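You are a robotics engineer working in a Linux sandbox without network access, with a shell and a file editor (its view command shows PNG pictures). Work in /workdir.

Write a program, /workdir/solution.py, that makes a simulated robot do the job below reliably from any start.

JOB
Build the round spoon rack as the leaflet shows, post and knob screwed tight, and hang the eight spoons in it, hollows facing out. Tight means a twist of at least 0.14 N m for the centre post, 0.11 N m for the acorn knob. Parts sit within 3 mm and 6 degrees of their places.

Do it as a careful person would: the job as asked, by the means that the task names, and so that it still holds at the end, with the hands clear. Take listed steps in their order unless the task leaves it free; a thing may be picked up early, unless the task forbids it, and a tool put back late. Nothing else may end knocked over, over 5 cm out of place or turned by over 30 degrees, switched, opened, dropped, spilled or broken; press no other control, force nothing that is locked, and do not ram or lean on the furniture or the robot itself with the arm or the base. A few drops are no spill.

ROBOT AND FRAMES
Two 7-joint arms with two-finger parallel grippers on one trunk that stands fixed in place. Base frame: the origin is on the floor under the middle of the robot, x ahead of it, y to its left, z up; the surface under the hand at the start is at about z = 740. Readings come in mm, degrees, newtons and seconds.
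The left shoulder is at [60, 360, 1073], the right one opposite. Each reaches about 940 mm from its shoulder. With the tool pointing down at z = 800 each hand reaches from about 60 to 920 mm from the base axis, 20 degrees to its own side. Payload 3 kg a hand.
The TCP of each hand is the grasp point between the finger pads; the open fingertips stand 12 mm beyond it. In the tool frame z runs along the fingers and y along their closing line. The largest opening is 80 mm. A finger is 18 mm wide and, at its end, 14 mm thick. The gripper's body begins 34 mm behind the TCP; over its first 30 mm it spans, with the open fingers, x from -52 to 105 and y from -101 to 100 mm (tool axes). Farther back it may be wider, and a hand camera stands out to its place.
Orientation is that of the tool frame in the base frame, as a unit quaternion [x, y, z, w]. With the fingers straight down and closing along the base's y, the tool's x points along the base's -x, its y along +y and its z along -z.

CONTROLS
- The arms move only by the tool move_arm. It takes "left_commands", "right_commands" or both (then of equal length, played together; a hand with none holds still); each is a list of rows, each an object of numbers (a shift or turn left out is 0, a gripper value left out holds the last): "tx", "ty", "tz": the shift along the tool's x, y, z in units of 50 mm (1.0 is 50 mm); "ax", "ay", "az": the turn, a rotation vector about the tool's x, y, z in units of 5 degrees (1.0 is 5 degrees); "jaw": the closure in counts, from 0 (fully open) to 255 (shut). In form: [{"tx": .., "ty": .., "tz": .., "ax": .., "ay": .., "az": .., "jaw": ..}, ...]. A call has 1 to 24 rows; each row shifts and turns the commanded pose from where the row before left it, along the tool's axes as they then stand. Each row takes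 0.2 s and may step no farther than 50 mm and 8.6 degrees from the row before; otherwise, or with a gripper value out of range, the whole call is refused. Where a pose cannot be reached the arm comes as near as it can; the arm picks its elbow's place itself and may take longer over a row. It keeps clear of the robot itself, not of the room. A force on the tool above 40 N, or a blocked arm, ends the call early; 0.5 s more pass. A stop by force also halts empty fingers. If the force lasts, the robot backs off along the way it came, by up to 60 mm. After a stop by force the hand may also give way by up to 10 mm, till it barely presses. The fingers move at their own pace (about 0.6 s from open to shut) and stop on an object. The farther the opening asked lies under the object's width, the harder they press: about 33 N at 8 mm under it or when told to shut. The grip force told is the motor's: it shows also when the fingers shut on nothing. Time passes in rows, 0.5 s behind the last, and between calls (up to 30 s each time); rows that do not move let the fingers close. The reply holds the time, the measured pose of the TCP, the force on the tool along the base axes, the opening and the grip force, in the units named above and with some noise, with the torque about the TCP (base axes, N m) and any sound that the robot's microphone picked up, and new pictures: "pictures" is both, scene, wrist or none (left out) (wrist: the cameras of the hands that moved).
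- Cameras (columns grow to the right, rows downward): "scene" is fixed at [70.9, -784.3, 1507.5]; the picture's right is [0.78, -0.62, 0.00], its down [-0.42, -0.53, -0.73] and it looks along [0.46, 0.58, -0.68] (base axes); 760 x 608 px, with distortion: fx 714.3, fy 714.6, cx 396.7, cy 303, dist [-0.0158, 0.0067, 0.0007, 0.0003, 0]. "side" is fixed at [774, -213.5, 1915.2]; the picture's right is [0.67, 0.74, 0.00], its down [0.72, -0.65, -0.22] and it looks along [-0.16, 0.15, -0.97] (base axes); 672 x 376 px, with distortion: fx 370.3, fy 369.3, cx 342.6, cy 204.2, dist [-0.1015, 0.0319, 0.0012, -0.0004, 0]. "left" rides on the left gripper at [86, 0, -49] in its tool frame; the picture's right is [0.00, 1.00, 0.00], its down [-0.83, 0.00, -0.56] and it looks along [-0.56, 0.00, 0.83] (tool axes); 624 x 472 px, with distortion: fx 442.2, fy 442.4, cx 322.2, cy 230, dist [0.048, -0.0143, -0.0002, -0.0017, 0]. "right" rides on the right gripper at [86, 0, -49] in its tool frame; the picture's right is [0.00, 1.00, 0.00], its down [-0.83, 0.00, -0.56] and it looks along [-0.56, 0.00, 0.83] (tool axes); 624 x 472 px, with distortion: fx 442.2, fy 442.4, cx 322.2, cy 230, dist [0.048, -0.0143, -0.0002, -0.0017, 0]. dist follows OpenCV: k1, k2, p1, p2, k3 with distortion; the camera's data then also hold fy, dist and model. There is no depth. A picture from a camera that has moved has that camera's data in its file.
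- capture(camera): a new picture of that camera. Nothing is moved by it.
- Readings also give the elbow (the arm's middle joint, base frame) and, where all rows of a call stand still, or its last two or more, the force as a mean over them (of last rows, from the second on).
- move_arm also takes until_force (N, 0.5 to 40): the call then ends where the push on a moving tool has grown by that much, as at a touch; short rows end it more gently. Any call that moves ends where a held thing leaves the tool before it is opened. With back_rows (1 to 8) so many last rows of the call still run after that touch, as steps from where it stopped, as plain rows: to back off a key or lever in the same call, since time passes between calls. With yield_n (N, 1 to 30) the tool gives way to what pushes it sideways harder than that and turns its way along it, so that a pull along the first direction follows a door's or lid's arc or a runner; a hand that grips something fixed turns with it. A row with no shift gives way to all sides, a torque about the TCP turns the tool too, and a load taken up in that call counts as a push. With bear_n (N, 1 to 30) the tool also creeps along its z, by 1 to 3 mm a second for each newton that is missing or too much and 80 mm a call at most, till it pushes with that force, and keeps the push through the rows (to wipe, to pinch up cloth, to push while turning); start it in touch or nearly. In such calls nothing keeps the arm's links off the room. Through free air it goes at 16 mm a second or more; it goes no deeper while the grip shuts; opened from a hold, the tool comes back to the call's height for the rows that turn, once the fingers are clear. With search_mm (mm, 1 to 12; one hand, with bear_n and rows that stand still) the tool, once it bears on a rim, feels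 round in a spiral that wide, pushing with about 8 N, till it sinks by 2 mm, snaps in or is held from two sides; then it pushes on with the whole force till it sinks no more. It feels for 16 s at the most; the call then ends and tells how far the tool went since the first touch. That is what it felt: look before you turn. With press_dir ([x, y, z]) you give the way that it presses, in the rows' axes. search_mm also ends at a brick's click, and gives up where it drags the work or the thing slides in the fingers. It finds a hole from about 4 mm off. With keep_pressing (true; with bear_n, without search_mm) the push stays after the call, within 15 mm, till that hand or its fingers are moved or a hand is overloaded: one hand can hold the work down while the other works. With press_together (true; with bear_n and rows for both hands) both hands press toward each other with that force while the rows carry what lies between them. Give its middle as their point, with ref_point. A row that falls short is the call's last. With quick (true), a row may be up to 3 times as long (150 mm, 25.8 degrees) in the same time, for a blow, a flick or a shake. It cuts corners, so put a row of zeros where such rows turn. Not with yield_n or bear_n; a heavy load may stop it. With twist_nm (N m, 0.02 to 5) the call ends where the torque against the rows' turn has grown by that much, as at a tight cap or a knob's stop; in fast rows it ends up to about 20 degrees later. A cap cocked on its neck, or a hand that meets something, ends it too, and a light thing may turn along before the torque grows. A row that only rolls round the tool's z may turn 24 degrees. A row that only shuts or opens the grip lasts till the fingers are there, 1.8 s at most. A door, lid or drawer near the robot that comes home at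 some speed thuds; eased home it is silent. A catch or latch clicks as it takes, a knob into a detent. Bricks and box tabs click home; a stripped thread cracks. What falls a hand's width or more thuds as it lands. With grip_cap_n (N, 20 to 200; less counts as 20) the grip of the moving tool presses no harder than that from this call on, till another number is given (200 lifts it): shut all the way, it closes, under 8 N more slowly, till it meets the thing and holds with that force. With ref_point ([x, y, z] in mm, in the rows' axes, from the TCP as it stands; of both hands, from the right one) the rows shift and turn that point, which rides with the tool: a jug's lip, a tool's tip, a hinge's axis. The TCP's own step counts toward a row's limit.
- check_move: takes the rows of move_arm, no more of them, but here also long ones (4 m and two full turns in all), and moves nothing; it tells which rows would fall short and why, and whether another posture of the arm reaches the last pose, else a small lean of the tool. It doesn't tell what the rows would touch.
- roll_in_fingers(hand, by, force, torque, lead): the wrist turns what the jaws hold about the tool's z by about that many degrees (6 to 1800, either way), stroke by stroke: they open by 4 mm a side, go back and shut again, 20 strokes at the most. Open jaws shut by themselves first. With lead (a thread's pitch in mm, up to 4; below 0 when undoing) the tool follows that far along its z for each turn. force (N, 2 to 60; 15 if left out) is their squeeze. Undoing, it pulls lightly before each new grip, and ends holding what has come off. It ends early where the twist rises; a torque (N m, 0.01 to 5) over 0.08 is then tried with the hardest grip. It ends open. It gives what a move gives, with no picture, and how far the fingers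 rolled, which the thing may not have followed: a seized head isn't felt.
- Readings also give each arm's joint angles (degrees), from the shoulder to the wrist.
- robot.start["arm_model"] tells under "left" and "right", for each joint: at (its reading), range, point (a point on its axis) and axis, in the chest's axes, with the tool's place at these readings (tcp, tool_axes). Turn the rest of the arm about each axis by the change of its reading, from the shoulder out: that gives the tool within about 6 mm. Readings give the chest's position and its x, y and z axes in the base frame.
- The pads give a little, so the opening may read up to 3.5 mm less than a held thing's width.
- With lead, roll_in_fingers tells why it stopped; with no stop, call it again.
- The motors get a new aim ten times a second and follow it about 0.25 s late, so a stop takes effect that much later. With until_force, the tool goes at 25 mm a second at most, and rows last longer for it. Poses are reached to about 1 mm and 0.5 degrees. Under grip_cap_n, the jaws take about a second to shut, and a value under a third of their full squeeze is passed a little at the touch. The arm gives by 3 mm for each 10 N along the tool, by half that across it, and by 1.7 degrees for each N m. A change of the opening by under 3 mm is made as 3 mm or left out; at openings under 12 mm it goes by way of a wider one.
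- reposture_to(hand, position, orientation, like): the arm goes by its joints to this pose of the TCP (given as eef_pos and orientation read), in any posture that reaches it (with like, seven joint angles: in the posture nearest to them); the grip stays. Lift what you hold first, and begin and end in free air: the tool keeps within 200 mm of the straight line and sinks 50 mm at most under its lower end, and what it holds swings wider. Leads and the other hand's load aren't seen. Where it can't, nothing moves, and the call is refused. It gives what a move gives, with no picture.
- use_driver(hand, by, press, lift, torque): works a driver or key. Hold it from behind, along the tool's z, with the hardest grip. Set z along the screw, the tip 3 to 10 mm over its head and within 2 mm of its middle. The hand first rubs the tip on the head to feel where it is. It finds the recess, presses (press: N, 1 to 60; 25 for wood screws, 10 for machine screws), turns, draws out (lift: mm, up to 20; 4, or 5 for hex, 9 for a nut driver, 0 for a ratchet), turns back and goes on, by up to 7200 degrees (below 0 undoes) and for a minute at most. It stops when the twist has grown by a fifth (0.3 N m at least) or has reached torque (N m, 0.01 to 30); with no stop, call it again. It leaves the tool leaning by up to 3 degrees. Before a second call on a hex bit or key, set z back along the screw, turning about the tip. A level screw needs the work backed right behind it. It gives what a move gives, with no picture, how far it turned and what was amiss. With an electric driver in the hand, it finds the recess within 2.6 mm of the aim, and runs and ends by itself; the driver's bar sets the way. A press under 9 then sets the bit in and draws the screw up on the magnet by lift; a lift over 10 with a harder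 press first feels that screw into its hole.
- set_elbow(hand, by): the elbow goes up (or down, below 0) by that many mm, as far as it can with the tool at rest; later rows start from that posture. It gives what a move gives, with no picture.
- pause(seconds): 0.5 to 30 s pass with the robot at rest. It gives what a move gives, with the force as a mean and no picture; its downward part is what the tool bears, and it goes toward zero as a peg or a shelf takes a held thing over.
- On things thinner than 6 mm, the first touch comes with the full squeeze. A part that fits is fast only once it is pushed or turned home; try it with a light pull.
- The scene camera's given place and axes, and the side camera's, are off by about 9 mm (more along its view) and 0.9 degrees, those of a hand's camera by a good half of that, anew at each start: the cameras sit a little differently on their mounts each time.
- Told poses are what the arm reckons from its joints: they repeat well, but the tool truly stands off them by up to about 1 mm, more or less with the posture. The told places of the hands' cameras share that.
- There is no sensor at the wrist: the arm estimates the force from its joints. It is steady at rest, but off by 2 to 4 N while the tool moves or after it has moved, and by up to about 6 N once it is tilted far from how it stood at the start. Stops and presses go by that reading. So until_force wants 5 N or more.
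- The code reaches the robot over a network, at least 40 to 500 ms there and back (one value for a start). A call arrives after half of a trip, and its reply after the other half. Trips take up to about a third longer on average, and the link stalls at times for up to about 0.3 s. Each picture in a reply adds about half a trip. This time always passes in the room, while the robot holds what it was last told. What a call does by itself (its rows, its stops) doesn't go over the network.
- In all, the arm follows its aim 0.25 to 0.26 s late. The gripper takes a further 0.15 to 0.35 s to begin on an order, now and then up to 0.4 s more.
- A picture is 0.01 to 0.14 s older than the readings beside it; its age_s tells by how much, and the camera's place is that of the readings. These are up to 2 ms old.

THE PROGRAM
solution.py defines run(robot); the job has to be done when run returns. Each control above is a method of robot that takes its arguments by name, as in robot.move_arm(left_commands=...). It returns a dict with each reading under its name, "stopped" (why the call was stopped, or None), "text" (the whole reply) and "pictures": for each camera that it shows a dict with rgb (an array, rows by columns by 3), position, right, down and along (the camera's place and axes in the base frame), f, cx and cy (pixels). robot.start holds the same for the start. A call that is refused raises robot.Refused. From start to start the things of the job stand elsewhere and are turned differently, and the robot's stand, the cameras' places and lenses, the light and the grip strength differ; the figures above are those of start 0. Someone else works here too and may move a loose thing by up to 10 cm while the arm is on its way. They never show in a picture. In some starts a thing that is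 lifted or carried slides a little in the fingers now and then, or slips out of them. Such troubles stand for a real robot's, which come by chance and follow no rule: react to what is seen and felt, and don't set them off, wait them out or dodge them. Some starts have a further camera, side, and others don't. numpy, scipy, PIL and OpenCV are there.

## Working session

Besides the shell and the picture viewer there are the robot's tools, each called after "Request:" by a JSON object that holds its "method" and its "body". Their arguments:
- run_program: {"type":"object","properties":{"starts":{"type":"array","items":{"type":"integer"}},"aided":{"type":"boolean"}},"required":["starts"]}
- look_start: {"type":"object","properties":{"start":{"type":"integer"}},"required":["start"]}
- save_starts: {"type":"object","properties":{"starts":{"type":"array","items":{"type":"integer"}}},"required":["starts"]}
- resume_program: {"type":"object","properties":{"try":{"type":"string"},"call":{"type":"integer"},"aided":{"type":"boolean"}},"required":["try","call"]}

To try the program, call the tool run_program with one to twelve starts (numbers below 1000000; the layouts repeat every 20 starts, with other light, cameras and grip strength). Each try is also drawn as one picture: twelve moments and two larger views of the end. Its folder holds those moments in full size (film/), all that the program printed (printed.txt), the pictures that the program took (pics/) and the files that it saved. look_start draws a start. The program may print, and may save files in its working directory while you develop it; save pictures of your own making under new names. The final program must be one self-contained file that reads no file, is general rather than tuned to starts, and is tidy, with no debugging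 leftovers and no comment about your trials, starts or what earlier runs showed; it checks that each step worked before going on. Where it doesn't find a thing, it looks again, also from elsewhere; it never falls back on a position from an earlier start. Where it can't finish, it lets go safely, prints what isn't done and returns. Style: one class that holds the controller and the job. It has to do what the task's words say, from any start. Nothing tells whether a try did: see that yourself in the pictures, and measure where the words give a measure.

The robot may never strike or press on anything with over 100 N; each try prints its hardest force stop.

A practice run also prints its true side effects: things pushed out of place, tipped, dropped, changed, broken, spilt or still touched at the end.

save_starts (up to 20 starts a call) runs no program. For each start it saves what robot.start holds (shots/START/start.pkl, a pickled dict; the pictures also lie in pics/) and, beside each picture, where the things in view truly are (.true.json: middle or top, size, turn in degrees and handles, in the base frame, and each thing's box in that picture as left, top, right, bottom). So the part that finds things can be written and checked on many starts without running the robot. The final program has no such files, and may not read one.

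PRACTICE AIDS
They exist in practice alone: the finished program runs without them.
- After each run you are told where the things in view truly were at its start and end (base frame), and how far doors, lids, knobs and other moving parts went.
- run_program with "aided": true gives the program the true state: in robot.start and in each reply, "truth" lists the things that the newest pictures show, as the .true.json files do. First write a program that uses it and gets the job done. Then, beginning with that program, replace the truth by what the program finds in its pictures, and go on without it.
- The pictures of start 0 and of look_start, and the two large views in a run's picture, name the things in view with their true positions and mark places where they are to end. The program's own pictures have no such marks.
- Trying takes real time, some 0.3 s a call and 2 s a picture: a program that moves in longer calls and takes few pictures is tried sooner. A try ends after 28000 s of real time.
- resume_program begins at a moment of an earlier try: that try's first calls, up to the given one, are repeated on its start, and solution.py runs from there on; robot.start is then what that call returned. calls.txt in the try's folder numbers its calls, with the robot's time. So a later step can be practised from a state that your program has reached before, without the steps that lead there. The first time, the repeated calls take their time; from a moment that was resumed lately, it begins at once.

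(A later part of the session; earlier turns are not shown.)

```bash
cd /workdir && cat src/30_motion.py src/40_look.py
```

```text
class Trouble(Exception):
    """A step did not work."""


class OutOfReach(Trouble):
    """A hand cannot get to where it is needed."""


class RackBuilder:
    """The controller of both arms and the job."""

    def __init__(self, robot):
        self.robot = robot
        self.now = robot.start
        self.arm = {hand: read_arm(robot.start, hand) for hand in HANDS}
        self.aim = {hand: self.pose(hand) for hand in HANDS}
        self.mount = {hand: np.zeros(6) for hand in HANDS}
        self.table = {}
        self.held = {hand: None for hand in HANDS}
        self.loose = {shape.name: [] for shape in KINDS}
        self.built = []
        self.rack = None
        self.home = None
        self.leaflet = []
        self.room = None
        self.failed_grips = []
        self.stale = False
        self.calibrated = False
        self.driven = {}
        self.tight = []
        self.spun = 0.0
        self.random = np.random.default_rng(0)

    # ------------------------------------------------------------ readings and plain moves

    def pose(self, hand):
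        return np.array(self.now[hand + "_eef_pos"]), Rotation.from_quat(self.now[hand + "_orientation"]).as_matrix()

    def posture(self, hand):
        return np.array(self.now[hand + "_joint angles"])

    def width(self, hand):
        return self.now[hand + "_width"]

    def force(self, hand):
        return np.array(self.now[hand + "_contact_force"])

    def send(self, hand, rows, **options):
        """Plays rows on one hand and tells whether they ran to their end."""
        for first in range(0, len(rows), 24):
            self.now = self.robot.move_arm(**{hand + "_commands": rows[first:first + 24]}, **options)
            if self.now["stopped"]:
                break
        return not self.now["stopped"]

    def move(self, hand, position=None, axes=None, step=45.0, rest=0, **options):
        """Moves the tool in a straight line, step mm a row, and tells whether it got through."""
        start, start_axes = self.aim[hand]
        position = start if position is None else np.array(position, float)
        axes = start_axes if axes is None else axes
        swing = Rotation.from_matrix(start_axes.T @ axes).as_rotvec(degrees=True)
        count = max(1, int(np.ceil(max(length(position - start) / step, length(swing) / 8))))
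        steps = [np.r_[(position - start) @ start_axes @ turn(swing, row / count), swing] / count for row in range(count)]
        through = self.send(hand, rows_of(steps) + [{}] * rest, **options)
        self.keep_aim(hand, position, axes)
        self.check_hold(hand)
        return through

    def check_hold(self, hand):
        held = self.held[hand]
        if held and self.width(hand) < held.width - 5:
            self.held[hand], self.stale = None, True
            raise Trouble(f"the {held.shape.name} slipped out of the {hand} hand")

    def keep_aim(self, hand, position, axes):
        """Takes the pose as the commanded one, but the measured pose if the hand did not get there."""
        true_position, true_axes = self.pose(hand)
        askew = np.degrees(Rotation.from_matrix(axes.T @ true_axes).magnitude())
        missed = self.now["stopped"] or length(true_position - position) > 16 or askew > 3
        self.aim[hand] = (true_position, true_axes) if missed else (position, axes)

    def shift(self, hand, offset, **options):
        return self.move(hand, self.aim[hand][0] + offset, **options)

    def roll(self, hand, degrees, step=20.0, lead=0.0):
        """Turns the tool about its fingers, clockwise when they point down; it advances by lead in each turn."""
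        position, axes = self.aim[hand]
        count, advance = int(np.ceil(abs(degrees) / step)), lead * degrees / 360
        through = self.send(hand, rows_of([np.r_[advance * Z, degrees * Z] / count] * count))
        self.keep_aim(hand, position + advance * axes[:, 2], axes @ turn(Z, degrees))
        if not through:
            raise Trouble(f"the {hand} hand was stopped while it turned")

    def home_in(self, hand, point, target, axes, heights):
        """Brings a point of the tool frame down over the target, working off what the joints' friction leaves.

        Gives the position to command for the point to be at the target.
        """
        aim = target - axes @ point
        for height in heights:
            if not self.move(hand, aim + height * Z, axes, step=5, rest=1, until_force=14):
                raise Trouble(f"the {hand} hand met something on its way down")
            aim = aim + np.clip(target - placed(point, self.pose(hand)), -1.5, 1.5) * [1, 1, 0]
        return aim

    def lower(self, hand, goal, force):
        """Pushes down to the goal till it meets the force twice at one height, and eases off.

        Gives the way that is left.
        """
        height = np.inf
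        for _ in range(5):
            through = self.move(hand, goal - force / STIFFNESS * Z, step=5, until_force=force)
            height, before = self.pose(hand)[0][2], height
            if through or before - height < 0.8 or height < goal[2] + 1:
                break
        self.move(hand, np.r_[goal[:2], height])
        return self.pose(hand)[0][2] - goal[2]

    def jaws(self, hand, width):
        if not self.send(hand, [{"jaw": float(np.clip(255 * (1 - width / 80), 0, 255))}]):
            self.aim[hand] = self.pose(hand)
        return self.width(hand)

    # ------------------------------------------------------------ ways through the room

    def solids(self, but=()):
        """What stands on the table, but for the named kinds of loose parts and the rack."""
        things = [(shape, pose) for shape in KINDS if shape.name not in but for pose in self.loose[shape.name]]
        if "rack" not in but:
            things += [(shape, chained(self.rack, pose)) for shape, pose in self.built]
        return self.leaflet + [solid for shape, pose in things for solid in solids_of(shape, pose)]

    def carried(self, hand, opening=None):
        """Balls in the tool frame that cover the fingers and what they hold."""
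        out = (self.width(hand) if opening is None else opening) / 2 + 7
        fingers = [(0, side * out, z, 9) for side in (-1, 1) for z in (3, -14, -30)]
        return fingers + (balls_of(self.held[hand].shape, self.held[hand].pose) if self.held[hand] else [])

    def clearance(self, hand, postures, extra=(), but=(), beside=None):
        """The least gap in each posture to the table, the things on it, the trunk and the other arm.

        beside is the other arm's posture if it is not the present one.
        """
        centres, radii = body_balls(self.arm[hand], postures, extra)
        gaps = np.minimum(centres[..., 2] - TABLE, distance_to(drum([-30, 0], 190, 0, 1800), centres))
        low = centres[..., 2] - radii < TABLE + 330
        for solid in self.solids(but):
            gaps[low] = np.minimum(gaps[low], distance_to(solid, centres[low]))
        other = OTHER[hand]
        if other not in but:
            beside = self.posture(other) if beside is None else beside
            (others,), other_radii = body_balls(self.arm[other], beside[None], self.carried(other) if extra else ())
            apart = cdist(centres.reshape(-1, 3), others) - other_radii
            gaps = np.minimum(gaps, apart.min(1).reshape(gaps.shape))
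        return (gaps - radii).min(1)

    def rate(self, hand, options, but=(), tries=10, beside=None):
        """Ranks options (cost, poses) by how well the arm can pass through their poses in straight lines.

        The fingers and their load have to be clear only at the first pose. Gives (cost, number of the
        option, first posture) for each option that is in reach and clear.
        """
        arm, here, tries = self.arm[hand], self.posture(hand), max(tries, 60 // len(options))
        count = len(options) * tries
        seeds = arm.at + self.random.normal(size=(count, 7)) * [30, 20, 40, 20, 50, 25, 0]
        seeds[:, 6] = self.random.uniform(arm.low[6], arm.high[6], count)
        seeds[::tries] = here
        postures = np.clip(seeds, arm.low, arm.high)
        cost = np.repeat([float(option[0]) for option in options], tries)
        for leg in range(len(options[0][1])):
            positions, axes = (np.repeat([option[1][leg][part] for option in options], tries, 0) for part in (0, 1))
            postures, miss = solve_postures(arm, positions, axes, postures, *((12,) if leg else (40, 0.5)))
            if not leg:
                first = postures
                cost += np.abs(first - here) @ JOINT_COST / 200 + (first[:, 2] / 45) ** 2
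            room = (np.minimum(postures - arm.low, arm.high - postures) / JOINT_MARGIN).min(1)
            gap = self.clearance(hand, postures, () if leg else self.carried(hand), but, beside)
            cost += 6 * np.maximum(0, 1 - room) ** 2 + np.maximum(0, 30 - gap) ** 2 / (300 if leg else 100)
            cost[(miss > 1) | (room < 0.2) | (gap < 2) | (np.abs(first[:, 2]) > ELBOW_SWING)] = np.inf
        best = cost.reshape(-1, tries).argmin(1) + tries * np.arange(len(options))
        return sorted(((cost[i], i // tries, first[i]) for i in best if np.isfinite(cost[i])), key=lambda r: r[0])

    def reach(self, hand, options, but=()):
        """Takes the hand to the first pose of the best option, whose number it gives."""
        for _ in range(2):
            for _, number, posture in self.rate(hand, options, but)[:4]:
                if self.travel(hand, posture, options[number][1][0]):
                    return number
        raise OutOfReach(f"the {hand} hand finds no way to {np.round(options[0][1][-1][0])}")

    def route(self, hand, goal):
        """Postures between which the joints can go straight from here to the goal, or None."""
        arm, here = self.arm[hand], self.posture(hand)
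        carried = self.carried(hand)
        ends = np.minimum(25, self.clearance(hand, np.array([here, goal]), carried) - 2)

        def clear(a, b):
            way = np.linspace(a, b, int(np.abs(b - a).max() / 3) + 3)
            tcp = tool_poses(arm, np.r_[[here, goal], way])[0]
            gone = length(tcp[2:, None] - tcp[:2])
            return np.all(self.clearance(hand, way, carried) >= np.minimum(25, (ends + gone / 8).min(1)))

        def span(*stops):
            return length(np.diff([here, *stops, goal], axis=0) * JOINT_COST).sum()

        if clear(here, goal):
            return [goal]
        count = 150
        around = here + (goal - here) * self.random.choice([0, 0.25, 0.5, 0.75, 1], (count, 1))
        positions, axes = tool_poses(arm, around)
        positions += self.random.uniform([-1, -0.6, 0], [0.3, 0.6, 1.2], (count, 3)) * self.random.uniform(40, 300, (count, 1))
        stops = solve_postures(arm, positions, axes, around, 12)[0]
        stops = np.clip(stops, arm.low + 6, arm.high - 6)
        stops = sorted(stops[self.clearance(hand, stops, carried) > 30], key=span)[:70]
        early, late = [], []
        for stop in stops:
            before, after = clear(here, stop), clear(stop, goal)
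            if before and after:
                return [stop, goal]
            early += [stop] * bool(before)
            late += [stop] * bool(after)
        for a, b in sorted(product(early, late), key=lambda pair: span(*pair))[:150]:
            if clear(a, b):
                return [a, b, goal]
        return None

    def travel(self, hand, goal, pose):
        """Goes to a posture and its pose by a clear route, and tells whether it got there."""
        arm, stops = self.arm[hand], self.route(hand, goal)
        if stops is None:
            return False
        while stops:
            here = self.posture(hand)
            positions, axes = tool_poses(arm, np.linspace(here, stops[0], 9))
            bulge = length(positions - np.linspace(positions[0], positions[-1], 9)).max()
            if bulge < 60 and positions[:, 2].min() > min(positions[[0, -1], 2]) - 30:
                position, orientation = pose if len(stops) == 1 else (positions[-1], axes[-1])
                try:
                    self.now = self.robot.reposture_to(
                        hand=hand, position=np.array(position, float).tolist(), like=stops[0].tolist(),
                        orientation=Rotation.from_matrix(orientation).as_quat().tolist())
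                except self.robot.Refused:
                    if np.abs(stops[0] - here).max() < 20:
                        return False
                else:
                    self.keep_aim(hand, position, orientation)
                    self.check_hold(hand)
                    if self.now["stopped"]:
                        return False
                    stops.pop(0)
                    continue
            stops.insert(0, (here + stops[0]) / 2)
        return True

    def park(self, hand):
        place = np.array([330, 560 if hand == LEFT else -560, 1150.0])
        if length(self.pose(hand)[0] - place) > 20:
            self.reach(hand, [(0, [(place, facing(0))])])

    # ------------------------------------------------------------ looking

    def picture(self, hand):
        return self.robot.capture(camera=hand)["pictures"][hand]

    def look(self, hand):
        return self.read_views([(hand, self.picture(hand))])[0]

    def aim_camera(self, hand, target, distance, heading=None, lean=PLUMB):
        """Points the hand's camera at the target, as nearly in the wanted way as it can."""
        swings = (0, -30, 30, -60, 60, -90, 90) if heading is None else (0, -15, 15, -30, 30)
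        self.reach(hand, [(abs(swing) / (60 if heading is None else 10) + abs(more_lean) / 8 + farther / 40,
                           [viewpoint(target, distance + farther, (heading or 0) + swing, lean + more_lean)])
                          for swing in swings for more_lean in (0, -12, -24) for farther in (0, 60, 120)])

    def sweep(self):
        """Pictures of the whole table, also of what lies under the rack, each with the hand that took it."""
        pictures = []
        for hand, rows, slants in ((LEFT, (350, 50), (-80,)), (RIGHT, (-200, -520), (80, 0))):
            self.park(OTHER[hand])
            shots = [(np.array([x, y, TABLE]), 490, 0, PLUMB) for y, xs in zip(rows, ((420, 750), (750, 420))) for x in xs]
            shots += [(self.rack[0] - WHEEL_HEIGHT * Z, 400, heading, 0) for heading in slants if self.rack]
            for shot in shots:
                with suppress(OutOfReach):
                    self.aim_camera(hand, *shot)
                    pictures.append((hand, self.picture(hand)))
        return pictures

    def read_views(self, pictures):
        return [read_view(picture, self.mount[hand], self.table[hand], self.rack) for hand, picture in pictures]

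    def mounted(self, shape):
        return [seat for other, seat in self.built if other is shape]

    def open_seats(self, shape):
        return [seat for seat in SEATS[shape.name] if all(length(seat[0] - full[0]) > 1 for full in self.mounted(shape))]

    def spot(self, shape, views, middle, reach, slack=0.0):
        """Finds the loose parts of one kind around the middle and notes them in place of what was noted there."""
        count = shape.count - len(self.mounted(shape)) - sum(bool(held) and held.shape is shape for held in self.held.values())
        taken = self.solids(but=("block", "spindle") if shape in (BLOCK, SPINDLE) else (shape.name,))
        stored = [(hole, np.eye(3)) for block in self.loose["block"] for hole in placed(BLOCK_HOLES, block)]
        found = recognise(shape, stored * (shape is SPINDLE), views)[:count]
        if len(found) < count:
            taken += [solid for pose in found for solid in solids_of(shape, pose)]
            poses = [pose for rests in shape.rests for pose in candidates(shape, views, rests, middle, reach, taken)]
            found = (found + recognise(shape, poses, views, slack))[:count]
        unseen = [pose for pose in self.loose[shape.name]
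                  if np.any(np.abs(placed(shape.middle, pose) - middle)[:2] > np.subtract(reach, 10))
                  and all(length(pose[0] - other[0]) > 20 for other in found)]
        self.loose[shape.name] = (found + unseen)[:count]
        return found

    def take_stock(self, views):
        """Notes the loose parts and the free ground that views of the whole table show."""
        self.loose, self.stale = {shape.name: [] for shape in KINDS}, False
        for shape in KINDS:
            if len(self.mounted(shape)) < shape.count:
                self.spot(shape, views, WORKSPACE, EXTENT)
        bare = ndimage.binary_closing(sum(level_maps([view], GROUND)["table"] > 0.6 for view in views))
        for solid in self.solids(but=("rack", "block", "spoon", "spindle"))[len(self.leaflet):]:
            bare |= distance_to(solid, GROUND) < 4
        self.room = CELL * ndimage.distance_transform_edt(bare)

    def survey(self):
        """Calibrates both hand cameras and notes what lies on the table."""
        pictures = self.sweep()
        self.table = {hand: table_colour([picture for taker, picture in pictures if taker == hand]) for hand in HANDS}
        views = self.read_views(pictures)
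        self.take_stock(views)
        for edge, axes in candidates(LEAFLET_EDGE, views, *LEAFLET_EDGE.rests, [800, -100], [220, 380])[:1]:
            leaning = axes @ turn(Y, 30)
            self.leaflet = [box(edge + 150 * leaning[:, 2], [8, 235, 160], leaning)]
        self.calibrate_camera(RIGHT, WHEEL, [8, 8, 0.5, 0.1, 0.1, 3])
        self.calibrate_camera(LEFT, SPOON, [8, 8, 6, 1, 1, 3])
        self.take_stock(self.read_views(pictures))
        self.calibrated = True

    def calibrate_camera(self, hand, shape, play):
        """Works out the camera's mount from views of the marks on parts of one kind."""
        self.park(OTHER[hand])
        for _ in range(3):
            self.search(shape, hand, slack=8)
            poses = sorted(self.loose[shape.name], key=lambda pose: pose[0][0])[:4]
            target = np.mean([placed(shape.marks.mean(0), pose) for pose in poses], 0)
            sightings = []
            for distance, heading, lean in ((280, 0, PLUMB), (210, 60, 20), (220, 0, 0), (210, -70, 20), (170, 0, 28)):
                try:
                    self.aim_camera(hand, target, distance, heading, lean)
                except OutOfReach:
                    continue
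                view = self.look(hand)
                matches = [match_on_table(shape, pose, view, slack=10) for pose in poses]
                sightings.append((view, [alike(shape, match.pose, pose) if match.marks >= 4 else None
                                         for match, pose in zip(matches, poses)]))
            result = calibrate(shape, poses, sightings, play)
            if result.met >= 36 and result.share > 0.85:
                self.mount[hand] = result.mount
                return
        raise Trouble(f"the {hand} camera could not be calibrated")

    def search(self, shape, hand, near=None, slack=0.0, anywhere=False):
        """Looks for a kind of part from above where it was last seen, then all over the table."""
        known = self.loose[shape.name]
        if near is None and known:
            near = placed(shape.middle, known[0])
        if near is not None and not anywhere:
            for looker in (hand, OTHER[hand]):
                try:
                    self.park(OTHER[looker])
                    self.aim_camera(looker, np.r_[near[:2], TABLE], 360)
                except OutOfReach:
                    continue
                views = [self.look(looker)]
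                if shape is SPINDLE:
                    self.spot(BLOCK, views, near, 170)
                if self.spot(shape, views, near, 130, slack):
                    return
                break
        self.take_stock(self.read_views(self.sweep()))
        if not self.loose[shape.name]:
            raise Trouble(f"no {shape.name} is to be seen")

    def see_load(self, hand, view):
        """Measures how the held part sits in the fingers."""
        held, tool = self.held[hand], self.pose(hand)
        pivot, best = chained(tool, (held.pivot, np.eye(3))), None
        for slide, pitch in product((0, 5, -5, 11), (0, 4, -4, 9, -9)):
            guess = nudged(chained(tool, held.taken), np.r_[-slide * tool[1][2], 0, pitch, 0], pivot)
            match = fit(held.shape, guess, [view], LOAD_PLAY, pivot)
            match.worth = worth(match) - (abs(slide) + abs(pitch)) / 200
            best = match if best is None or match.worth > best.worth else best
            if best.worth > {"spindle": 0.8, "spoon": 1.05}.get(held.shape.name, 0.45):
                break
        if convincing(held.shape, best, nails=4):
            held.pose = relative(tool, best.pose)
        return best

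    def see_rack(self, view, turns=(0,), guess=None):
        """Measures where the mounted wheel is, which may have been turned clockwise by about one of the angles."""
        def off(axes, other):
            return heading_of(other[:, 0] @ axes)

        place, axes = guess or self.rack
        shape = CAGE if self.mounted(CROWN) else WHEEL
        matches = [fit(shape, (place, axes @ turn(Z, -angle)), [view], [3, 3, 0.3, 0, 0, 2]) for angle in turns]
        matches = [match for match, angle in zip(matches, turns)
                   if match.marks >= 4 and abs(off(match.pose[1], axes) - angle) < 5]
        if not matches:
            return False
        place, axes = max(matches, key=lambda match: match.marks - abs(wrapped(off(match.pose[1], self.rack[1]), 45)) / 30).pose
        found = alike(WHEEL, (np.r_[place[:2], TABLE + WHEEL_HEIGHT], axes), self.rack)
        self.spun += off(found[1], self.rack[1])
        self.rack = found
        return True

    def find_rack(self):
        """Looks for the rack from above, or at a slant under its crown, and gives the view."""
        shape, lean, more = (CAGE, 15, 90) if self.mounted(CROWN) else (WHEEL, PLUMB, 0)
        self.park(LEFT)
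        for distance, heading in ((250 + more, None), (400, 40), (400, -40)):
            self.aim_camera(RIGHT, self.rack[0], distance, heading, lean)
            view = self.look(RIGHT)
            guess = nail_pattern(shape, view, self.rack[0][2], self.rack[0], 150)
            if guess and self.see_rack(view, (0, 22.5), guess):
                return view
        raise Trouble("the wheel is not to be seen on its foot")

    def check_rack(self):
        """Measures the rack's place from where the right hand is, and gives the view."""
        view = self.look(RIGHT)
        if not self.see_rack(view, (0, 4, -4)):
            self.shift(RIGHT, 50 * Z, step=15)
            self.find_rack()
            raise Trouble("the rack is not where it was")
        return view
```

```bash
cd /workdir && cat src/50_hands.py
```

```text
    # ------------------------------------------------------------ taking, passing and setting down

    def close_on(self, hand, shape, pose, along, width, spare=1.5):
        """Shuts the jaws on a part, which they centre between them, and checks that they hold it."""
        found = self.jaws(hand, 0)
        if self.now["stopped"] or not width - 7 < found < width + spare:
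            self.jaws(hand, max(found, width) + 14)
            raise Trouble(f"the {hand} hand missed the {shape.name}")
        inside = relative(self.pose(hand), pose)
        pivot = placed(along * Z, inside)
        inside = inside[0] - pivot[1] * Y, inside[1]
        self.held[hand] = Record(shape=shape, pose=inside, taken=inside, pivot=pivot * [1, 0, 1], width=found, rest=pose,
                                 bumped=False)

    def let_go(self, hand, lift, spare=14):
        self.held[hand], width = None, self.held[hand].width
        self.jaws(hand, width + spare)
        self.shift(hand, lift * Z, step=15)

    def grips(self, shape, pose, leans, skews):
        """The ways (cost, tool axes) to set the hand over a part on the table."""
        if not is_upright(pose):
            rolls = (0, 12, -12) if shape is SPOON and placed(shape.lower[0] * Z, pose)[2] > TABLE + 10 else (0,)
            return [(abs(lean) / 6 + abs(roll) / 5, turn(toward(heading), roll) @ facing(heading, lean))
                    for heading, lean, roll in product(bearing(pose) + skews, leans, rolls)]
        leans = (0, 10, -10, 20, -20, 28) if shape is SPINDLE else (0,)
        return [(abs(heading) / 90 + abs(lean) / 3, facing(heading, lean))
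                for heading in wrapped(bearing(pose) + np.arange(22.5, 360, 45)) for lean in leans]

    def obstruction(self, pose, hold, skew):
        """The share of the place for the open fingers beside a lying part that other things take up."""
        point, out = placed(hold[0] * Z, pose), opening_for(hold[1], skew) / 2
        if is_upright(pose) or point[2] > TABLE + 16.5:
            return 0.0
        tips = brick((-8, -4, 0, 4, 8), np.outer((-1, 1), out + np.arange(1, 14, 3)).ravel(), (0,))
        tips = placed(tips, (point, turn(Z, bearing(pose) + skew)))
        room = ndimage.map_coordinates(self.room, (tips - GROUND[0, 0]).T[:2] / CELL, order=0, mode="nearest")
        return np.mean((room == 0) & (tips[:, 0] > self.table_edge() + 15))

    def grasp(self, hand, shape, pose, hold=None, skew=0):
        """Takes a loose part and lifts it: to use it, or by the given hold (place on its axis, width) to move it.

        A part that is taken a little askew turns as the jaws shut. A standing post or knob is centred both ways.
        """
        def way_in(pose, axes):
            """The point that is gripped and the way back from it."""
            point = placed(along * Z, pose)
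            if upright:
                return point, Z
            fingertips = max(TABLE, point[2] - shape.radius) + 1.5 + np.abs(axes[2]) @ (9, 0, 12)
            return np.r_[point[:2], max(point[2] + 2.5, fingertips)], -axes[:, 2]

        def promising(axes):
            """Whether the grip has not failed twice, and the fingers get to it without touching the rack."""
            point, back = way_in(pose, axes)
            failures = sum(length((spot - point)[:2]) < 8 and abs(across @ axes[:, 1]) > 0.96
                           for spot, across in self.failed_grips)
            fingers = placed(brick((0,), np.outer((-1, 1), opening_for(width, skew) / 2 + 7).ravel(), range(3, -90, -10)), (point, axes))
            return failures < 2 and all(distance_to(solid, fingers).min() > 10 for solid in self.solids(but=self.loose))

        upright, askew = is_upright(pose), skew % 90 != 0
        along, width = hold or (shape.upper if upright else shape.lower)
        hover = shape.height - along + 55 if upright else 85
        swings = range(0, 91, 15) if shape.name in THREADS and upright and not hold else (0,)
        grips = self.grips(shape, pose, *((MOVING_LEANS, [skew, skew + 180]) if hold else (PASSING_LEANS, [0])))
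        grips = [(cost, axes) for cost, axes in grips if promising(axes)]
        if not grips:
            raise OutOfReach(f"the {shape.name} cannot be gripped there")
        self.park(OTHER[hand])
        self.jaws(hand, opening_for(width, skew))
        options = [(cost, [(point + way * back, axes) for way in (hover, hover / 2)] +
                    [(point, turn(Z, swing) @ axes) for swing in swings])
                   for cost, axes in grips for point, back in [way_in(pose, axes)]]
        axes = grips[self.reach(hand, options)][1]
        match = match_nearby(shape, pose, self.look(hand))
        if not convincing(shape, match):
            self.failed_grips.append((placed(along * Z, pose), axes[:, 1]))
            self.shift(hand, 60 * way_in(pose, axes)[1])
            self.search(shape, hand, placed(shape.middle, pose))
            raise Trouble(f"the {shape.name} is not where it was")
        self.loose[shape.name] = [match.pose if other is pose else other for other in self.loose[shape.name]]
        pose, axes = match.pose, turn(Z, wrapped(bearing(match.pose) - bearing(pose), 45)) @ axes
        point, back = way_in(pose, axes)
        self.failed_grips.append((point, axes[:, 1]))
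        self.move(hand, point + (hover - 30) * back, axes, step=20)
        self.move(hand, self.home_in(hand, np.zeros(3), point, axes, (14, 6)), step=5, rest=1, until_force=10)
        if askew:
            pose = nudged(pose, np.r_[0 * Z, skew * Z], (point, np.eye(3)))
        self.close_on(hand, shape, pose, along, width, 14 if askew else 1.5)
        self.failed_grips.pop()
        if swings[-1]:
            centred, self.held[hand] = chained(self.pose(hand), self.held[hand].pose), None
            self.jaws(hand, width + 18)
            self.roll(hand, -swings[-1])
            self.close_on(hand, shape, centred, along, width)
        self.loose[shape.name] = [other for other in self.loose[shape.name] if other is not match.pose]
        self.shift(hand, 30 * back, step=10)
        self.shift(hand, (75 if upright and shape is SPINDLE else 35) * back, step=25)

    def tool_for(self, hand, target, heading):
        """The tool pose, as near the heading as the part allows, that holds it upright at the target."""
        held = self.held[hand]
        wanted = heading_of((target[1].T @ facing(heading) @ held.pose[1])[:, 0])
        axes = target[1] @ turn(Z, held.shape.step * np.round(wanted / held.shape.step)) @ held.pose[1].T
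        return target[0] - axes @ held.pose[0], axes

    def free_spots(self, radius, near):
        """Well spread places (cost, spot) on the bare table with that much room, and with room for the hand."""
        places = GROUND[::6, ::6][self.room[::6, ::6] > radius]
        cramp = np.zeros(len(places))
        for solid in self.solids():
            cramp = np.maximum(cramp, (125 - distance_to(solid, places + 80 * Z)) * (solid.centre[2] > TABLE + 30))
            cramp[distance_to(solid, places + (solid.centre[2] - TABLE) * Z) < radius] = np.inf
        for axis, _ in filter(None, (self.rack, self.home, *self.loose["foot"])):
            cramp += np.maximum(0, HAND_ROOM + 35 - length((places - axis)[:, :2]))
        cost = length((places - near)[:, :2]) / 150 + cramp / 12
        spots = []
        while np.isfinite(cost).any() and len(spots) < 40:
            spots.append((cost.min(), places[cost.argmin()]))
            cost[length(places - spots[-1][1]) < 50] = np.inf
        return spots

    def put_down(self, hand, near, rests):
        """Lays the held part in one of the ways (cost, height, axes) on a free spot where it can be taken up again.

        A part that touches down early at two spots has turned in the fingers; it is let go where it touches.
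        """
        held = self.held[hand]
        shape = held.shape
        options, poses = [], []
        for remoteness, spot in self.free_spots(max(shape.radius + 15, 30 + shape.height / 3), near):
            for cost, height, axes in rests:
                poses.append((np.r_[(spot - axes @ (shape.height / 2 * Z))[:2], height], axes))
                tool = axes @ held.pose[1].T
                down = poses[-1][0] - tool @ held.pose[0]
                options.append((cost + remoteness, [(down + 70 * Z, tool), (down, tool)]))
        if not options:
            raise Trouble("the table has no free spot")
        upright = is_upright(poses[0])
        taker, (along, _) = (RIGHT, shape.upper) if upright else (LEFT, shape.lower)
        retakes = [(0, [(placed(along * Z, pose) + rise * Z, facing(0 if upright else bearing(pose))) for rise in (85, 10)])
                   for pose in poses]
        costs = {number: cost for cost, number, _ in self.rate(taker, retakes, but=(OTHER[taker],), tries=4)}
        options = [(cost + costs.get(number, 30), way) for number, (cost, way) in enumerate(options)]
        number = self.reach(hand, options)
        down = options[number][1][1][0] + (0 if upright else 4.5) * Z
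        self.move(hand, down + 22 * Z, step=20)
        early = self.lower(hand, down, 6) > 8
        if early and not held.bumped:
            held.bumped = True
            self.room = np.minimum(self.room, length(GROUND - placed(shape.middle, poses[number])))
            self.shift(hand, 50 * Z, step=15)
            return self.put_down(hand, near, rests)
        self.loose[shape.name].insert(0, poses[number])
        self.let_go(hand, shape.height + 10 if upright else 60, spare=20)
        if early:
            self.stale = True
            raise Trouble(f"the {shape.name} met the table sooner than it should")

    def set_down(self, hand):
        """Sets the held part on the table: as it lay, or upright, or at a slant if it is too slim to stand."""
        held, level = self.held[hand], (0 * Z, np.eye(3))
        place, axes = held.rest
        near = np.array([self.table_edge() + 110, -100, TABLE])
        headings = range(-135, 181, 45)
        if not is_upright(held.rest):
            self.put_down(hand, np.array([480, 60, TABLE]), [
                (abs(heading + 30) / 60, min(place[2], TABLE + max(11, held.shape.lower[1] / 2 + 2)), turn(Z, heading - heading_of(axes[:, 2])) @ axes)
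                for heading in range(-120, 61, 30)])
        elif held.shape.shade == "pale":
            slant = np.degrees(np.arccos(50 / held.shape.upper[0]))
            self.put_down(hand, near, [(0, TABLE + 2, facing(heading, slant) @ held.pose[1]) for heading in headings])
            self.stale = True
        else:
            self.put_down(hand, near, [(abs(heading) / 90, TABLE, self.tool_for(hand, level, heading)[1] @ held.pose[1])
                                       for heading in headings])

    def empty_hands(self, but=None):
        for hand in HANDS:
            if self.held[hand] and self.held[hand].shape is not but:
                self.set_down(hand)

    def bring_near(self, shape, poses, limit=0.1):
        """Moves one of these parts to a free spot, and tells whether a grip with so little obstruction was in reach."""
        ways = [(self.obstruction(pose, hold, skew), pose, hold, skew) for pose in poses for hold, skew in holds_of(shape, pose)]
        for (obstruction, pose, hold, skew), hand in product(sorted(ways, key=lambda way: round(way[0], 1)), HANDS):
            if obstruction <= limit:
                with suppress(OutOfReach):
                    self.grasp(hand, shape, pose, hold, skew)
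            if self.held[hand]:
                self.set_down(hand)
                return True
        return False

    def draw_out(self, shape):
        """Brings a part into reach, with the rack set aside meanwhile if that is in the way."""
        poses = self.loose[shape.name]
        if not self.bring_near(shape, poses):
            with suppress(OutOfReach):
                self.set_rack_aside(placed(shape.height / 2 * Z, poses[0]))
            self.bring_near(shape, poses, limit=1)
            self.put_rack_back()

    def present(self):
        """Holds the left hand's part upright, well over the table, for the right one; gives the fingers' heading."""
        held = self.held[LEFT]
        edge, options, takes = self.table_edge(), [], []
        for inward, y, z, heading, tilt in product((70, 140, 210, 280), (0, 100, 200, 300), (915, 960), (-130, -105, -80), (0, 12)):
            axes = turn(Z, heading_of((facing(heading, -90) @ held.pose[1])[:, 0])) @ held.pose[1].T
            place, axes = np.array([edge + inward, y, z]), turn(toward(heading - 90), tilt) @ axes
            options.append(((z - 915) / 30 + max(0, 210 - inward) / 25 + y / 150 + tilt / 6, [(place, axes), (place - 90 * axes[:, 2], axes)]))
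            takes.append((heading, self.takes(held.shape, heading, chained((place, axes), held.pose), 80)))
        best = self.rate(LEFT, options, but=(RIGHT,), tries=5)[:80]
        ways = [(cost, takes[number][1][0][1]) for cost, number, _ in best]
        pairs = [best[rank] for _, rank, _ in (self.rate(RIGHT, ways, but=(LEFT,), tries=5) if best else [])]
        for some in (pairs[:6], pairs[6:24]):
            rated = [(cost + taking[0], number, posture) for cost, number, posture in some
                     for taking in self.rate(RIGHT, takes[number][1], beside=posture)[:1] if taking[0] < 16]
            for _, number, posture in sorted(rated, key=lambda pair: pair[0])[:4]:
                if self.travel(LEFT, posture, options[number][1][0]):
                    return takes[number][0]
        raise OutOfReach(f"the hands find no place to pass the {held.shape.name}")

    def table_edge(self):
        return GROUND[self.room > 30][:, 0].min() - 30

    def takes(self, shape, heading, pose, hover=50):
        """The right hand's ways (cost, poses) to take a part from above that the left one points toward the heading."""
        along = max(shape.upper[0], shape.lower[0] + 27)
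        point, up = placed(along * Z, pose), pose[1][:, 2]
        backs = [(0, pose[1][:, 0])] if shape is SPOON else [
            (abs(swing) / 20, unit(np.cross(np.cross(up, toward(heading + swing)), up))) for swing in (0, 25, -25, 50, -50)]
        return [(cost, [(point + (shape.height - along + hover) * up, axes), (point, axes)])
                for cost, back in backs for axes in [np.array([back, np.cross(back, up), -up]).T]]

    def hand_over(self):
        """Passes a part that the left hand took lying to the right hand, upright."""
        held, shape = self.held[LEFT], self.held[LEFT].shape
        self.park(RIGHT)
        self.jaws(RIGHT, shape.upper[1] + 20)
        try:
            heading = self.present()
            if shape is SPOON:
                self.see_load(LEFT, self.look(LEFT))
            pose = chained(self.pose(LEFT), held.pose)
            options = self.takes(shape, heading, pose)
            point, axes = options[self.reach(RIGHT, options)][1][1]
            self.move(RIGHT, point - (shape.height - shape.upper[0] + 20) * axes[:, 2], step=20)
            self.home_in(RIGHT, np.zeros(3), point, axes, (10, 0))
            self.close_on(RIGHT, shape, pose, (point - pose[0]) @ pose[1][:, 2], shape.upper[1])
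        except Trouble:
            if length(self.pose(RIGHT)[0] - self.pose(LEFT)[0]) < 110:
                self.shift(RIGHT, -70 * self.aim[RIGHT][1][:, 2], step=15)
            self.park(RIGHT)
            self.empty_hands()
            self.stale = True
            raise
        self.held[LEFT] = None
        self.jaws(LEFT, held.width + 22)
        self.shift(LEFT, -90 * self.aim[LEFT][1][:, 2], step=25)
        self.park(LEFT)

    def loose_parts(self, shape):
        """The poses of the loose parts of a kind, in the order in which they are best taken."""
        if self.stale or not self.loose[shape.name]:
            self.search(shape, RIGHT, anywhere=True)
        return sorted(self.loose[shape.name], key=lambda pose: -pose[0][0] if is_upright(pose) else pose[0][1] - 2000)

    def pick(self, shape):
        """Takes a part of a kind, an upright one with the right hand; tells whether one was in reach."""
        for pose in self.loose_parts(shape):
            if is_upright(pose) or self.obstruction(pose, shape.lower, 0) <= 0.1:
                with suppress(OutOfReach):
                    self.grasp(RIGHT if is_upright(pose) else LEFT, shape, pose)
                    return True
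        return False

    def fetch(self, shape):
        """Gets a part upright into the right hand, however it rests."""
        self.empty_hands(but=shape)
        if not any(self.held.values()) and not self.pick(shape):
            self.draw_out(shape)
            if not self.pick(shape):
                raise OutOfReach(f"no hand can get at the {shape.name}")
        if self.held[LEFT]:
            self.hand_over()

    def upend(self, shape):
        """Sees to it that the post or the knob stands on the table."""
        in_hand = any(held and held.shape is shape for held in self.held.values())
        if in_hand or not is_upright(self.loose_parts(shape)[0]):
            self.fetch(shape)
            self.set_down(RIGHT)
```

```bash
cd /workdir && cat src/60_job.py
```

```text
    # ------------------------------------------------------------ fitting parts

    def come_over(self, ways, gates):
        """Carries the held part to a gate (an offset) of the best of the ways (cost, target, heading) in.

        Gives the number of that way.
        """
        options = []
        for cost, target, heading in ways:
            place, axes = self.tool_for(RIGHT, target, heading)
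            options += [(cost + rank / 2, [(place + target[1] @ gate, axes), (place + gate[2] / 2 * Z, axes), (place, axes)])
                        for rank, gate in enumerate(gates)]
        return self.reach(RIGHT, options) // len(gates)

    def insert(self, target, heading, depth, force, offset):
        """Sets the held part into its place, which it enters depth mm higher; gives the way that is left."""
        point, (_, axes) = self.held[RIGHT].pose[0], self.tool_for(RIGHT, target, heading)
        aim = self.home_in(RIGHT, point, target[0] + axes @ offset + depth * Z, axes, (11, 7, 3)) - depth * Z
        gap = self.lower(RIGHT, aim, 8)
        if force > 8 and gap < ENTERED * depth:
            gap = self.lower(RIGHT, aim, force)
        return gap

    def fit_in(self, seat, heading, depth, force):
        """Tries the held part at its seat on the rack, measuring both anew each time, till it enters.

        Gives the way that is left.
        """
        for offset in TRIALS:
            place, axes = self.tool_for(RIGHT, chained(self.rack, seat), heading)
            self.move(RIGHT, place + (depth + 18) * Z, axes, step=15, rest=1)
            self.see_load(RIGHT, self.check_rack())
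            gap = self.insert(chained(self.rack, seat), heading, depth, force, offset)
            if gap < ENTERED * depth:
                return gap
            self.shift(RIGHT, (depth - gap + 8) * Z, step=10)
        raise Trouble(f"the {self.held[RIGHT].shape.name} does not go into its place")

    def hemmed_in(self, shape):
        """The parts of a kind that are so near the foot that the wheel would keep the hands from them."""
        return [pose for pose in self.loose[shape.name] for foot in self.loose["foot"]
                if length((placed(shape.lower[0] * Z, pose) - foot[0])[:2]) < HAND_ROOM]

    def make_room(self):
        """Stands post and knob up, and gets them and the spoons out from under the place of the wheel."""
        self.upend(KNOB)
        self.upend(POST)
        self.empty_hands()
        for shape in (POST, KNOB, SPOON, SPOON, SPOON):
            if self.stale or not self.loose["foot"]:
                self.search(FOOT, RIGHT, anywhere=True)
            self.bring_near(shape, self.hemmed_in(shape))

    def mount_wheel(self):
        """Sets the large wheel on the stud of the foot."""
        self.make_room()
        self.park(LEFT)
        self.search(FOOT, RIGHT)
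        seat = self.loose["foot"][0][0] + WHEEL_HEIGHT * Z
        headings = range(-60, 61, 20)
        heading = headings[self.reach(RIGHT, [
            (abs(heading) / 30, [(seat + height * Z, facing(heading)) for height in (90, 26)]) for heading in headings])]
        match = fit(FOOT, self.loose["foot"][0], [self.look(RIGHT)], [4, 4, 0.3, 0.7, 0.7, 0], (seat, np.eye(3)))
        if not convincing(FOOT, match):
            raise Trouble("the foot is not where it was")
        target = np.r_[placed(WHEEL_HEIGHT * Z, match.pose)[:2], seat[2]], np.eye(3)
        self.fetch(WHEEL)
        self.come_over([(0, target, heading)], [(STUD_LENGTH + 35) * Z])
        for offset in TRIALS[1:]:
            self.see_load(RIGHT, self.look(RIGHT))
            gap = self.insert(target, heading, STUD_LENGTH, 8, offset)
            if abs(gap) < 3:
                self.rack = target[0], turn(Z, heading_of(chained(self.pose(RIGHT), self.held[RIGHT].pose)[1][:, 0]))
                self.built = [(shape, SEATS[shape.name][0]) for shape in (FOOT, WHEEL)]
                self.loose["foot"] = []
                self.let_go(RIGHT, 70, spare=20)
                return
            self.shift(RIGHT, (STUD_LENGTH + 20 - gap) * Z, step=10)
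            if gap < 0:
                break
        raise Trouble("the wheel does not go onto the stud")

    def clear_wheel(self):
        """Takes a spindle off the wheel that has fallen onto it, if one is missing from the table."""
        if self.stale:
            self.take_stock(self.read_views(self.sweep()))
        if len(self.loose["spindle"]) < len(self.open_seats(SPINDLE)):
            view = self.find_rack()
            view.screens = []
            self.bring_near(SPINDLE, recognise(SPINDLE, candidates(SPINDLE, [view], ON_WHEEL, self.rack[0], 100), [view]))

    def mount_spindle(self):
        """Presses a spindle into the next free hole of the wheel."""
        if not any(self.held.values()):
            self.clear_wheel()
        self.fetch(SPINDLE)
        seat = self.open_seats(SPINDLE)[0]
        inward = heading_of(-self.rack[1] @ seat[0])
        ways = [(abs(skew) / 20, chained(self.rack, seat), inward + skew) for skew in range(-180, 180, 15)]
        gap = self.fit_in(seat, ways[self.come_over(ways, [85 * Z])][2], TENON, 20)
        if gap < -9:
            raise Trouble("the spindle did not meet the wheel")
        self.built.append((SPINDLE, seat))
        self.let_go(RIGHT, 50, spare=11)

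    def spindle_leans(self):
        """How far the top of each mounted spindle stands off its place, in the rack's frame."""
        view, leans = self.find_rack(), []
        for seat in self.mounted(SPINDLE):
            pose = chained(self.rack, seat)
            pivot = placed(TENON / 2 * Z, pose), np.eye(3)
            match = max((fit(SPINDLE, nudged(pose, np.r_[0, 0, 0, tilt], pivot), [view], [0.1, 0.1, 0.5, 3, 3, 0], pivot)
                         for tilt in np.r_[[0 * Z], ring(3.5, 6)]), key=lambda match: match.outline)
            log("spindle", match.outline, (match.pose[1] - pose[1])[:, 2] * 71)
            if not convincing(SPINDLE, match):
                self.built = [part for part in self.built if part[1] is not seat]
                self.stale = True
                raise Trouble("a spindle is missing from the wheel")
            leans.append((seat, (SPINDLE.height - TENON / 2) * match.pose[1][:, 2] @ self.rack[1] * [1, 1, 0]))
        return leans

    def straighten(self, seat, lean):
        """Draws a spindle upright by shutting the jaws on it over its hole, and presses it home."""
        along, width = SPINDLE.upper
        across = heading_of(self.rack[1] @ lean)
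        headings = [(abs(skew) / 10, facing(across + side + skew)) for side in (-90, 90) for skew in (0, 15, -15, 30, -30)]
        self.jaws(RIGHT, width + 13)
        grip = seat[0] + (along + 2) * Z
        axes = headings[self.reach(RIGHT, [(cost, [(placed(grip + height * Z, self.rack), axes) for height in (60, 0)])
                                           for cost, axes in headings])][1]
        self.check_rack()
        aim = self.home_in(RIGHT, np.zeros(3), placed(grip, self.rack), axes, (22, 12, 4, 0))
        self.close_on(RIGHT, SPINDLE, chained(self.rack, seat), along, width)
        self.lower(RIGHT, aim, 16)
        self.let_go(RIGHT, 50, spare=11)

    def mount_crown(self):
        """Sets the spindles upright and presses the crown onto their tenons."""
        self.empty_hands()
        for _ in range(4):
            leaning = [(seat, lean) for seat, lean in self.spindle_leans() if length(lean) > 1.1]
            if not leaning:
                break
            for seat, lean in leaning:
                self.straighten(seat, lean)
        self.fetch(CROWN)
        seat = SEATS["crown"][0]
        ways = [(abs(heading) / 30, chained(self.rack, seat), heading) for heading in range(-60, 61, 15)]
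        gap = self.fit_in(seat, ways[self.come_over(ways, [65 * Z])][2], POST.height - 42, 22)
        if abs(gap) > 2.2:
            self.shift(RIGHT, (65 - gap) * Z, step=10)
            raise Trouble("the crown does not go down over the spindles")
        self.built.append((CROWN, seat))
        self.let_go(RIGHT, 50, spare=20)

    # ------------------------------------------------------------ screwing

    def wind_back(self, poses, rise):
        """Takes the right hand over the one of the poses from which it can best turn clockwise; gives its number."""
        return self.reach(RIGHT, [
            (0, [(place + rise * Z, axes)] + [(place, turn(Z, -swing) @ axes) for swing in np.linspace(0, FIRST_STROKE, 7)])
            for place, axes in poses])

    def start_thread(self, shape):
        """Sets the post or the knob on its stud and turns it till the thread draws it down."""
        self.upend(shape)
        self.fetch(shape)
        seat, (pitch, _), headings = SEATS[shape.name][0], THREADS[shape.name], range(-180, 180, 15)
        heading = headings[self.wind_back([self.tool_for(RIGHT, chained(self.rack, seat), h) for h in headings], 45)]
        for offset in TRIALS[1:6]:
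            self.check_rack()
            target = chained(self.rack, seat)
            point, (_, axes) = self.held[RIGHT].pose[0], self.tool_for(RIGHT, target, heading)
            aim = self.home_in(RIGHT, point, target[0] + THREAD * Z + axes @ offset, axes, (14, 9, 5))
            self.lower(RIGHT, aim - 3 * Z, 6)
            self.shift(RIGHT, -3 * Z, rest=2)
            top = self.pose(RIGHT)[0][2]
            self.roll(RIGHT, FIRST_STROKE, 12, pitch)
            drawn = top - self.pose(RIGHT)[0][2]
            log("top", top - aim[2], drawn)
            self.shift(RIGHT, 3 * Z)
            if drawn > 0.5 * pitch * FIRST_STROKE / 360 and abs(top - aim[2]) < 5:
                self.built.append((shape, seat))
                self.driven[shape.name] = FIRST_STROKE
                self.let_go(RIGHT, 45)
                return
            self.roll(RIGHT, -FIRST_STROKE - 10, 12, pitch)
            self.shift(RIGHT, 35 * Z, step=10)
        raise Trouble(f"the thread of the {shape.name} does not catch")

    def grip_screw(self, shape, afresh=False):
        """Shuts the right hand on the mounted post or knob."""
        (along, width), (pitch, run) = shape.upper, THREADS[shape.name]
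        grip = SEATS[shape.name][0][0] + (along + pitch / 360 * max(0, run - self.driven[shape.name])) * Z
        if afresh:
            self.park(LEFT)
            self.jaws(RIGHT, width + 14)
            self.wind_back([(placed(grip, self.rack), facing(heading)) for heading in range(-180, 180, 15)], 50)
            self.check_rack()
        self.move(RIGHT, placed(grip, self.rack), step=15, rest=1)
        if not width - 5 < self.jaws(RIGHT, 0) < width + 1.5:
            self.jaws(RIGHT, width + 14)
            raise Trouble(f"the right hand missed the {shape.name}")

    def twist(self):
        """Turns the right hand a little way clockwise and tells whether the rack turned with it."""
        before = self.spun
        self.roll(RIGHT, TWIST, 4)
        self.see_rack(self.look(RIGHT), np.linspace(0, TWIST, 4))
        log("twist", self.spun - before, self.spun)
        return self.spun - before > TWIST / 2

    def press(self, force):
        """Presses down on what the right hand holds, or takes the push off it."""
        self.move(RIGHT, np.r_[self.aim[RIGHT][0][:2], self.pose(RIGHT)[0][2] - force / STIFFNESS], rest=1)

    def tighten(self, shape):
        """Runs the post or the knob down and twists it hard, with a push that keeps the foot from slipping.

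        The thread is at its stop when the rack, not pushed, turns with the hand.
        """
        name, width, (pitch, run) = shape.name, shape.upper[1], THREADS[shape.name]
        self.grip_screw(shape, afresh=True)
        while (stroke := min(240, run - self.driven[name])) > 1:
            self.press(5)
            self.roll(RIGHT, stroke, 16, pitch)
            self.driven[name] += stroke
            self.press(0)
            self.jaws(RIGHT, width + 12)
            self.roll(RIGHT, -stroke, 23.5)
            self.see_rack(self.look(RIGHT), (0, 5, 10, 15))
            self.grip_screw(shape)
        at_stop = False
        for _ in range(4):
            self.press(11)
            for _ in range(3):
                self.twist()
            self.press(0)
            was_at_stop, at_stop = at_stop, self.twist()
            if was_at_stop and at_stop:
                self.tight.append(name)
                break
        self.jaws(RIGHT, width + 14)
        self.shift(RIGHT, 60 * Z, step=15)
        self.find_rack()
        if name not in self.tight:
            raise Trouble(f"the {name} is not tight yet")

    def turn_rack(self, degrees):
        """Turns the rack clockwise by its knob, taking most of its weight."""
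        goal = self.spun + degrees
        self.grip_screw(KNOB, afresh=True)
        self.shift(RIGHT, 2 * Z)
        for _ in range(int(FIRST_STROKE / TWIST)):
            if self.spun > goal - TWIST / 2:
                break
            self.twist()
        self.shift(RIGHT, -2 * Z)
        self.jaws(RIGHT, KNOB.upper[1] + 14)
        self.shift(RIGHT, 60 * Z, step=15)

    # ------------------------------------------------------------ moving the rack

    def rack_handle(self):
        """The screwed part by which the rack can be lifted, if there is one."""
        shape = KNOB if self.mounted(CROWN) else POST
        return shape if shape.name in self.tight else None

    def carry_rack(self, spots):
        """Lifts the rack over what lies on the table and stands it on the best of the spots (cost, place)."""
        shape = self.rack_handle()
        grip = placed(SEATS[shape.name][0][0] + shape.upper[0] * Z, self.rack)
        ways = [(cost, (spot - grip) * [1, 1, 0], facing(heading)) for cost, spot in spots for heading in range(-90, 91, 30)]
        self.park(LEFT)
        self.jaws(RIGHT, shape.upper[1] + 14)
        offset = ways[self.reach(RIGHT, [(cost, [(grip + way, axes) for way in (50 * Z, 0, offset + 50 * Z, offset)])
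                                         for cost, offset, axes in ways])][1]
        self.check_rack()
        self.grip_screw(shape)
        start = self.aim[RIGHT][0]
        self.shift(RIGHT, 52 * Z, step=6)
        self.shift(RIGHT, offset, step=8, rest=1, until_force=10)
        self.shift(RIGHT, -54 * Z, step=5, rest=1, until_force=18)
        self.rack = self.rack[0] + (self.aim[RIGHT][0] - start) * [1, 1, 0], self.rack[1]
        self.jaws(RIGHT, shape.upper[1] + 14)
        self.shift(RIGHT, 60 * Z, step=15)
        self.find_rack()

    def set_rack_aside(self, point):
        """Stands the rack on bare table, far enough from a point near it for a hand to get down there."""
        if not self.rack_handle() or length((point - self.rack[0])[:2]) > HAND_ROOM + 40:
            return
        places = GROUND[::8, ::8][self.room[::8, ::8] > FOOT.radius + 6]
        for solid in self.solids(but=("rack",)):
            spare = FOOT.radius + 10 if solid.centre[2] < TABLE + 25 else WHEEL.radius + 60
            places = places[distance_to(solid, places + (solid.centre[2] - TABLE) * Z) > spare]
        far, away = (length((places - other)[:, :2]) for other in (self.rack[0], point))
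        cost = far / 60 + np.maximum(0, HAND_ROOM + 60 - away) / 15
        spots = [(cost[number], places[number]) for number in np.argsort(cost)[:40:3] if away[number] > HAND_ROOM - 30]
        if spots:
            self.home = self.home or self.rack
            self.carry_rack(spots)

    def put_rack_back(self):
        if self.home and length(self.rack[0] - self.home[0]) > 15:
            self.empty_hands()
            self.carry_rack([(0, self.home[0])])
            if length(self.rack[0] - self.home[0]) > 15:
                raise Trouble("the rack is not back in its place")
        self.home = None

    # ------------------------------------------------------------ the spoons

    def near_slots(self, turns):
        """For each clockwise turn of the rack, the free slots that the right hand could then serve."""
        headings = np.arange(-210, -14, 15)
        options = [(0, [(place + turn(Z, heading) @ gate, axes), (place, axes)]) for heading in headings
                   for place, axes in [(self.rack[0] + 82 * toward(heading) + 54 * Z, facing(heading + 180))] for gate in GATES]
        served = {headings[number // len(GATES)] for cost, number, _ in self.rate(RIGHT, options, but=(LEFT,)) if cost < 14}
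        return [[seat for seat in self.open_seats(SPOON)
                 if sum(abs(wrapped(heading_of(self.rack[1] @ seat[0]) - angle - heading)) <= 15 for heading in served) > 1]
                for angle in turns]

    def hang_spoon(self):
        """Hangs a spoon in a free slot with its hollow outward, and looks whether it hangs there."""
        turns = np.arange(0, FIRST_STROKE, TWIST)
        slots = self.near_slots(turns)
        if not slots[0] and not any(self.held.values()):
            counts = np.array([len(seats) for seats in slots])
            return self.turn_rack(turns[np.convolve(counts, [1, 3, 1], "same").argmax()])
        self.fetch(SPOON)
        seats = slots[0] or self.open_seats(SPOON)
        seat = seats[self.come_over([(0, chained(self.rack, seat), 0) for seat in seats], GATES)]
        gap = self.fit_in(seat, 0, HANDLE, 8)
        if abs(gap) > 6:
            self.shift(RIGHT, (HANDLE + 20 - gap) * Z, step=15)
            raise Trouble("the spoon does not go down into its slot")
        self.let_go(RIGHT, 55, spare=11)
        pose = chained(self.rack, seat)
        match = fit(SPOON, pose, [self.look(RIGHT)], [1, 1, 3, 3, 3, 3], (placed(HANDLE * Z, pose), pose[1]))
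        log("hung", match.outline, relative(pose, match.pose))
        if match.outline < 0.35:
            self.stale = True
            raise Trouble("the spoon does not hang in its slot")
        self.built.append((SPOON, seat))

    # ------------------------------------------------------------ the job

    def steps_left(self):
        """The steps (name, action) of the leaflet that are not done yet, in their order."""
        steps = [
            (self.calibrated, "survey the table", self.survey),
            (self.mounted(WHEEL), "set the large wheel on the foot", self.mount_wheel),
            (self.mounted(POST), "start the centre post", lambda: self.start_thread(POST)),
            ("post" in self.tight, "tighten the centre post", lambda: self.tighten(POST)),
            (not self.home, "put the rack back", self.put_rack_back),
            (not self.open_seats(SPINDLE), "set the spindles", self.mount_spindle),
            (self.mounted(CROWN), "press the crown on", self.mount_crown),
            (self.mounted(KNOB), "start the knob", lambda: self.start_thread(KNOB)),
            ("knob" in self.tight, "tighten the knob", lambda: self.tighten(KNOB)),
            (not self.open_seats(SPOON), "hang the spoons", self.hang_spoon),
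            (abs(wrapped(self.spun)) < 20, "turn the rack back", lambda: self.turn_rack(-self.spun % 360))]
        return [(name, action) for done, name, action in steps if not done]

    def back_off(self):
        """Lets go of the rack and lifts each hand that is down among the things."""
        for hand in (RIGHT, LEFT):
            if not self.held[hand] and self.now[hand + "_grip_force"] > 5:
                self.jaws(hand, self.width(hand) + 12)
            if self.clearance(hand, self.posture(hand)[None], self.carried(hand), but=(RIGHT,))[0] < 20:
                self.shift(hand, 70 * Z, step=15)

    def attempt(self, action):
        """Does one step and tells whether it worked."""
        for step in (action, self.back_off):
            try:
                step()
                return step is action
            except (Trouble, self.robot.Refused) as trouble:
                print(f"Trouble: {trouble}.")
        return False

    def do_job(self):
        """Works through the leaflet, trying a failed step anew, and ends with both hands empty and clear."""
        failures = 0
        for _ in range(120):
            if not self.steps_left() or failures == 10:
                break
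            parts = len(self.built)
            failures += not self.attempt(self.steps_left()[0][1])
            failures *= len(self.built) <= parts
        for hand in HANDS:
            if self.held[hand]:
                self.attempt(lambda: self.set_down(hand))
        for hand in HANDS:
            self.attempt(lambda: self.park(hand))
        left = [name for name, _ in self.steps_left()]
        print("Not done: " + "; ".join(left) + "." if left else "The rack is built and its eight spoons hang in it.")
```

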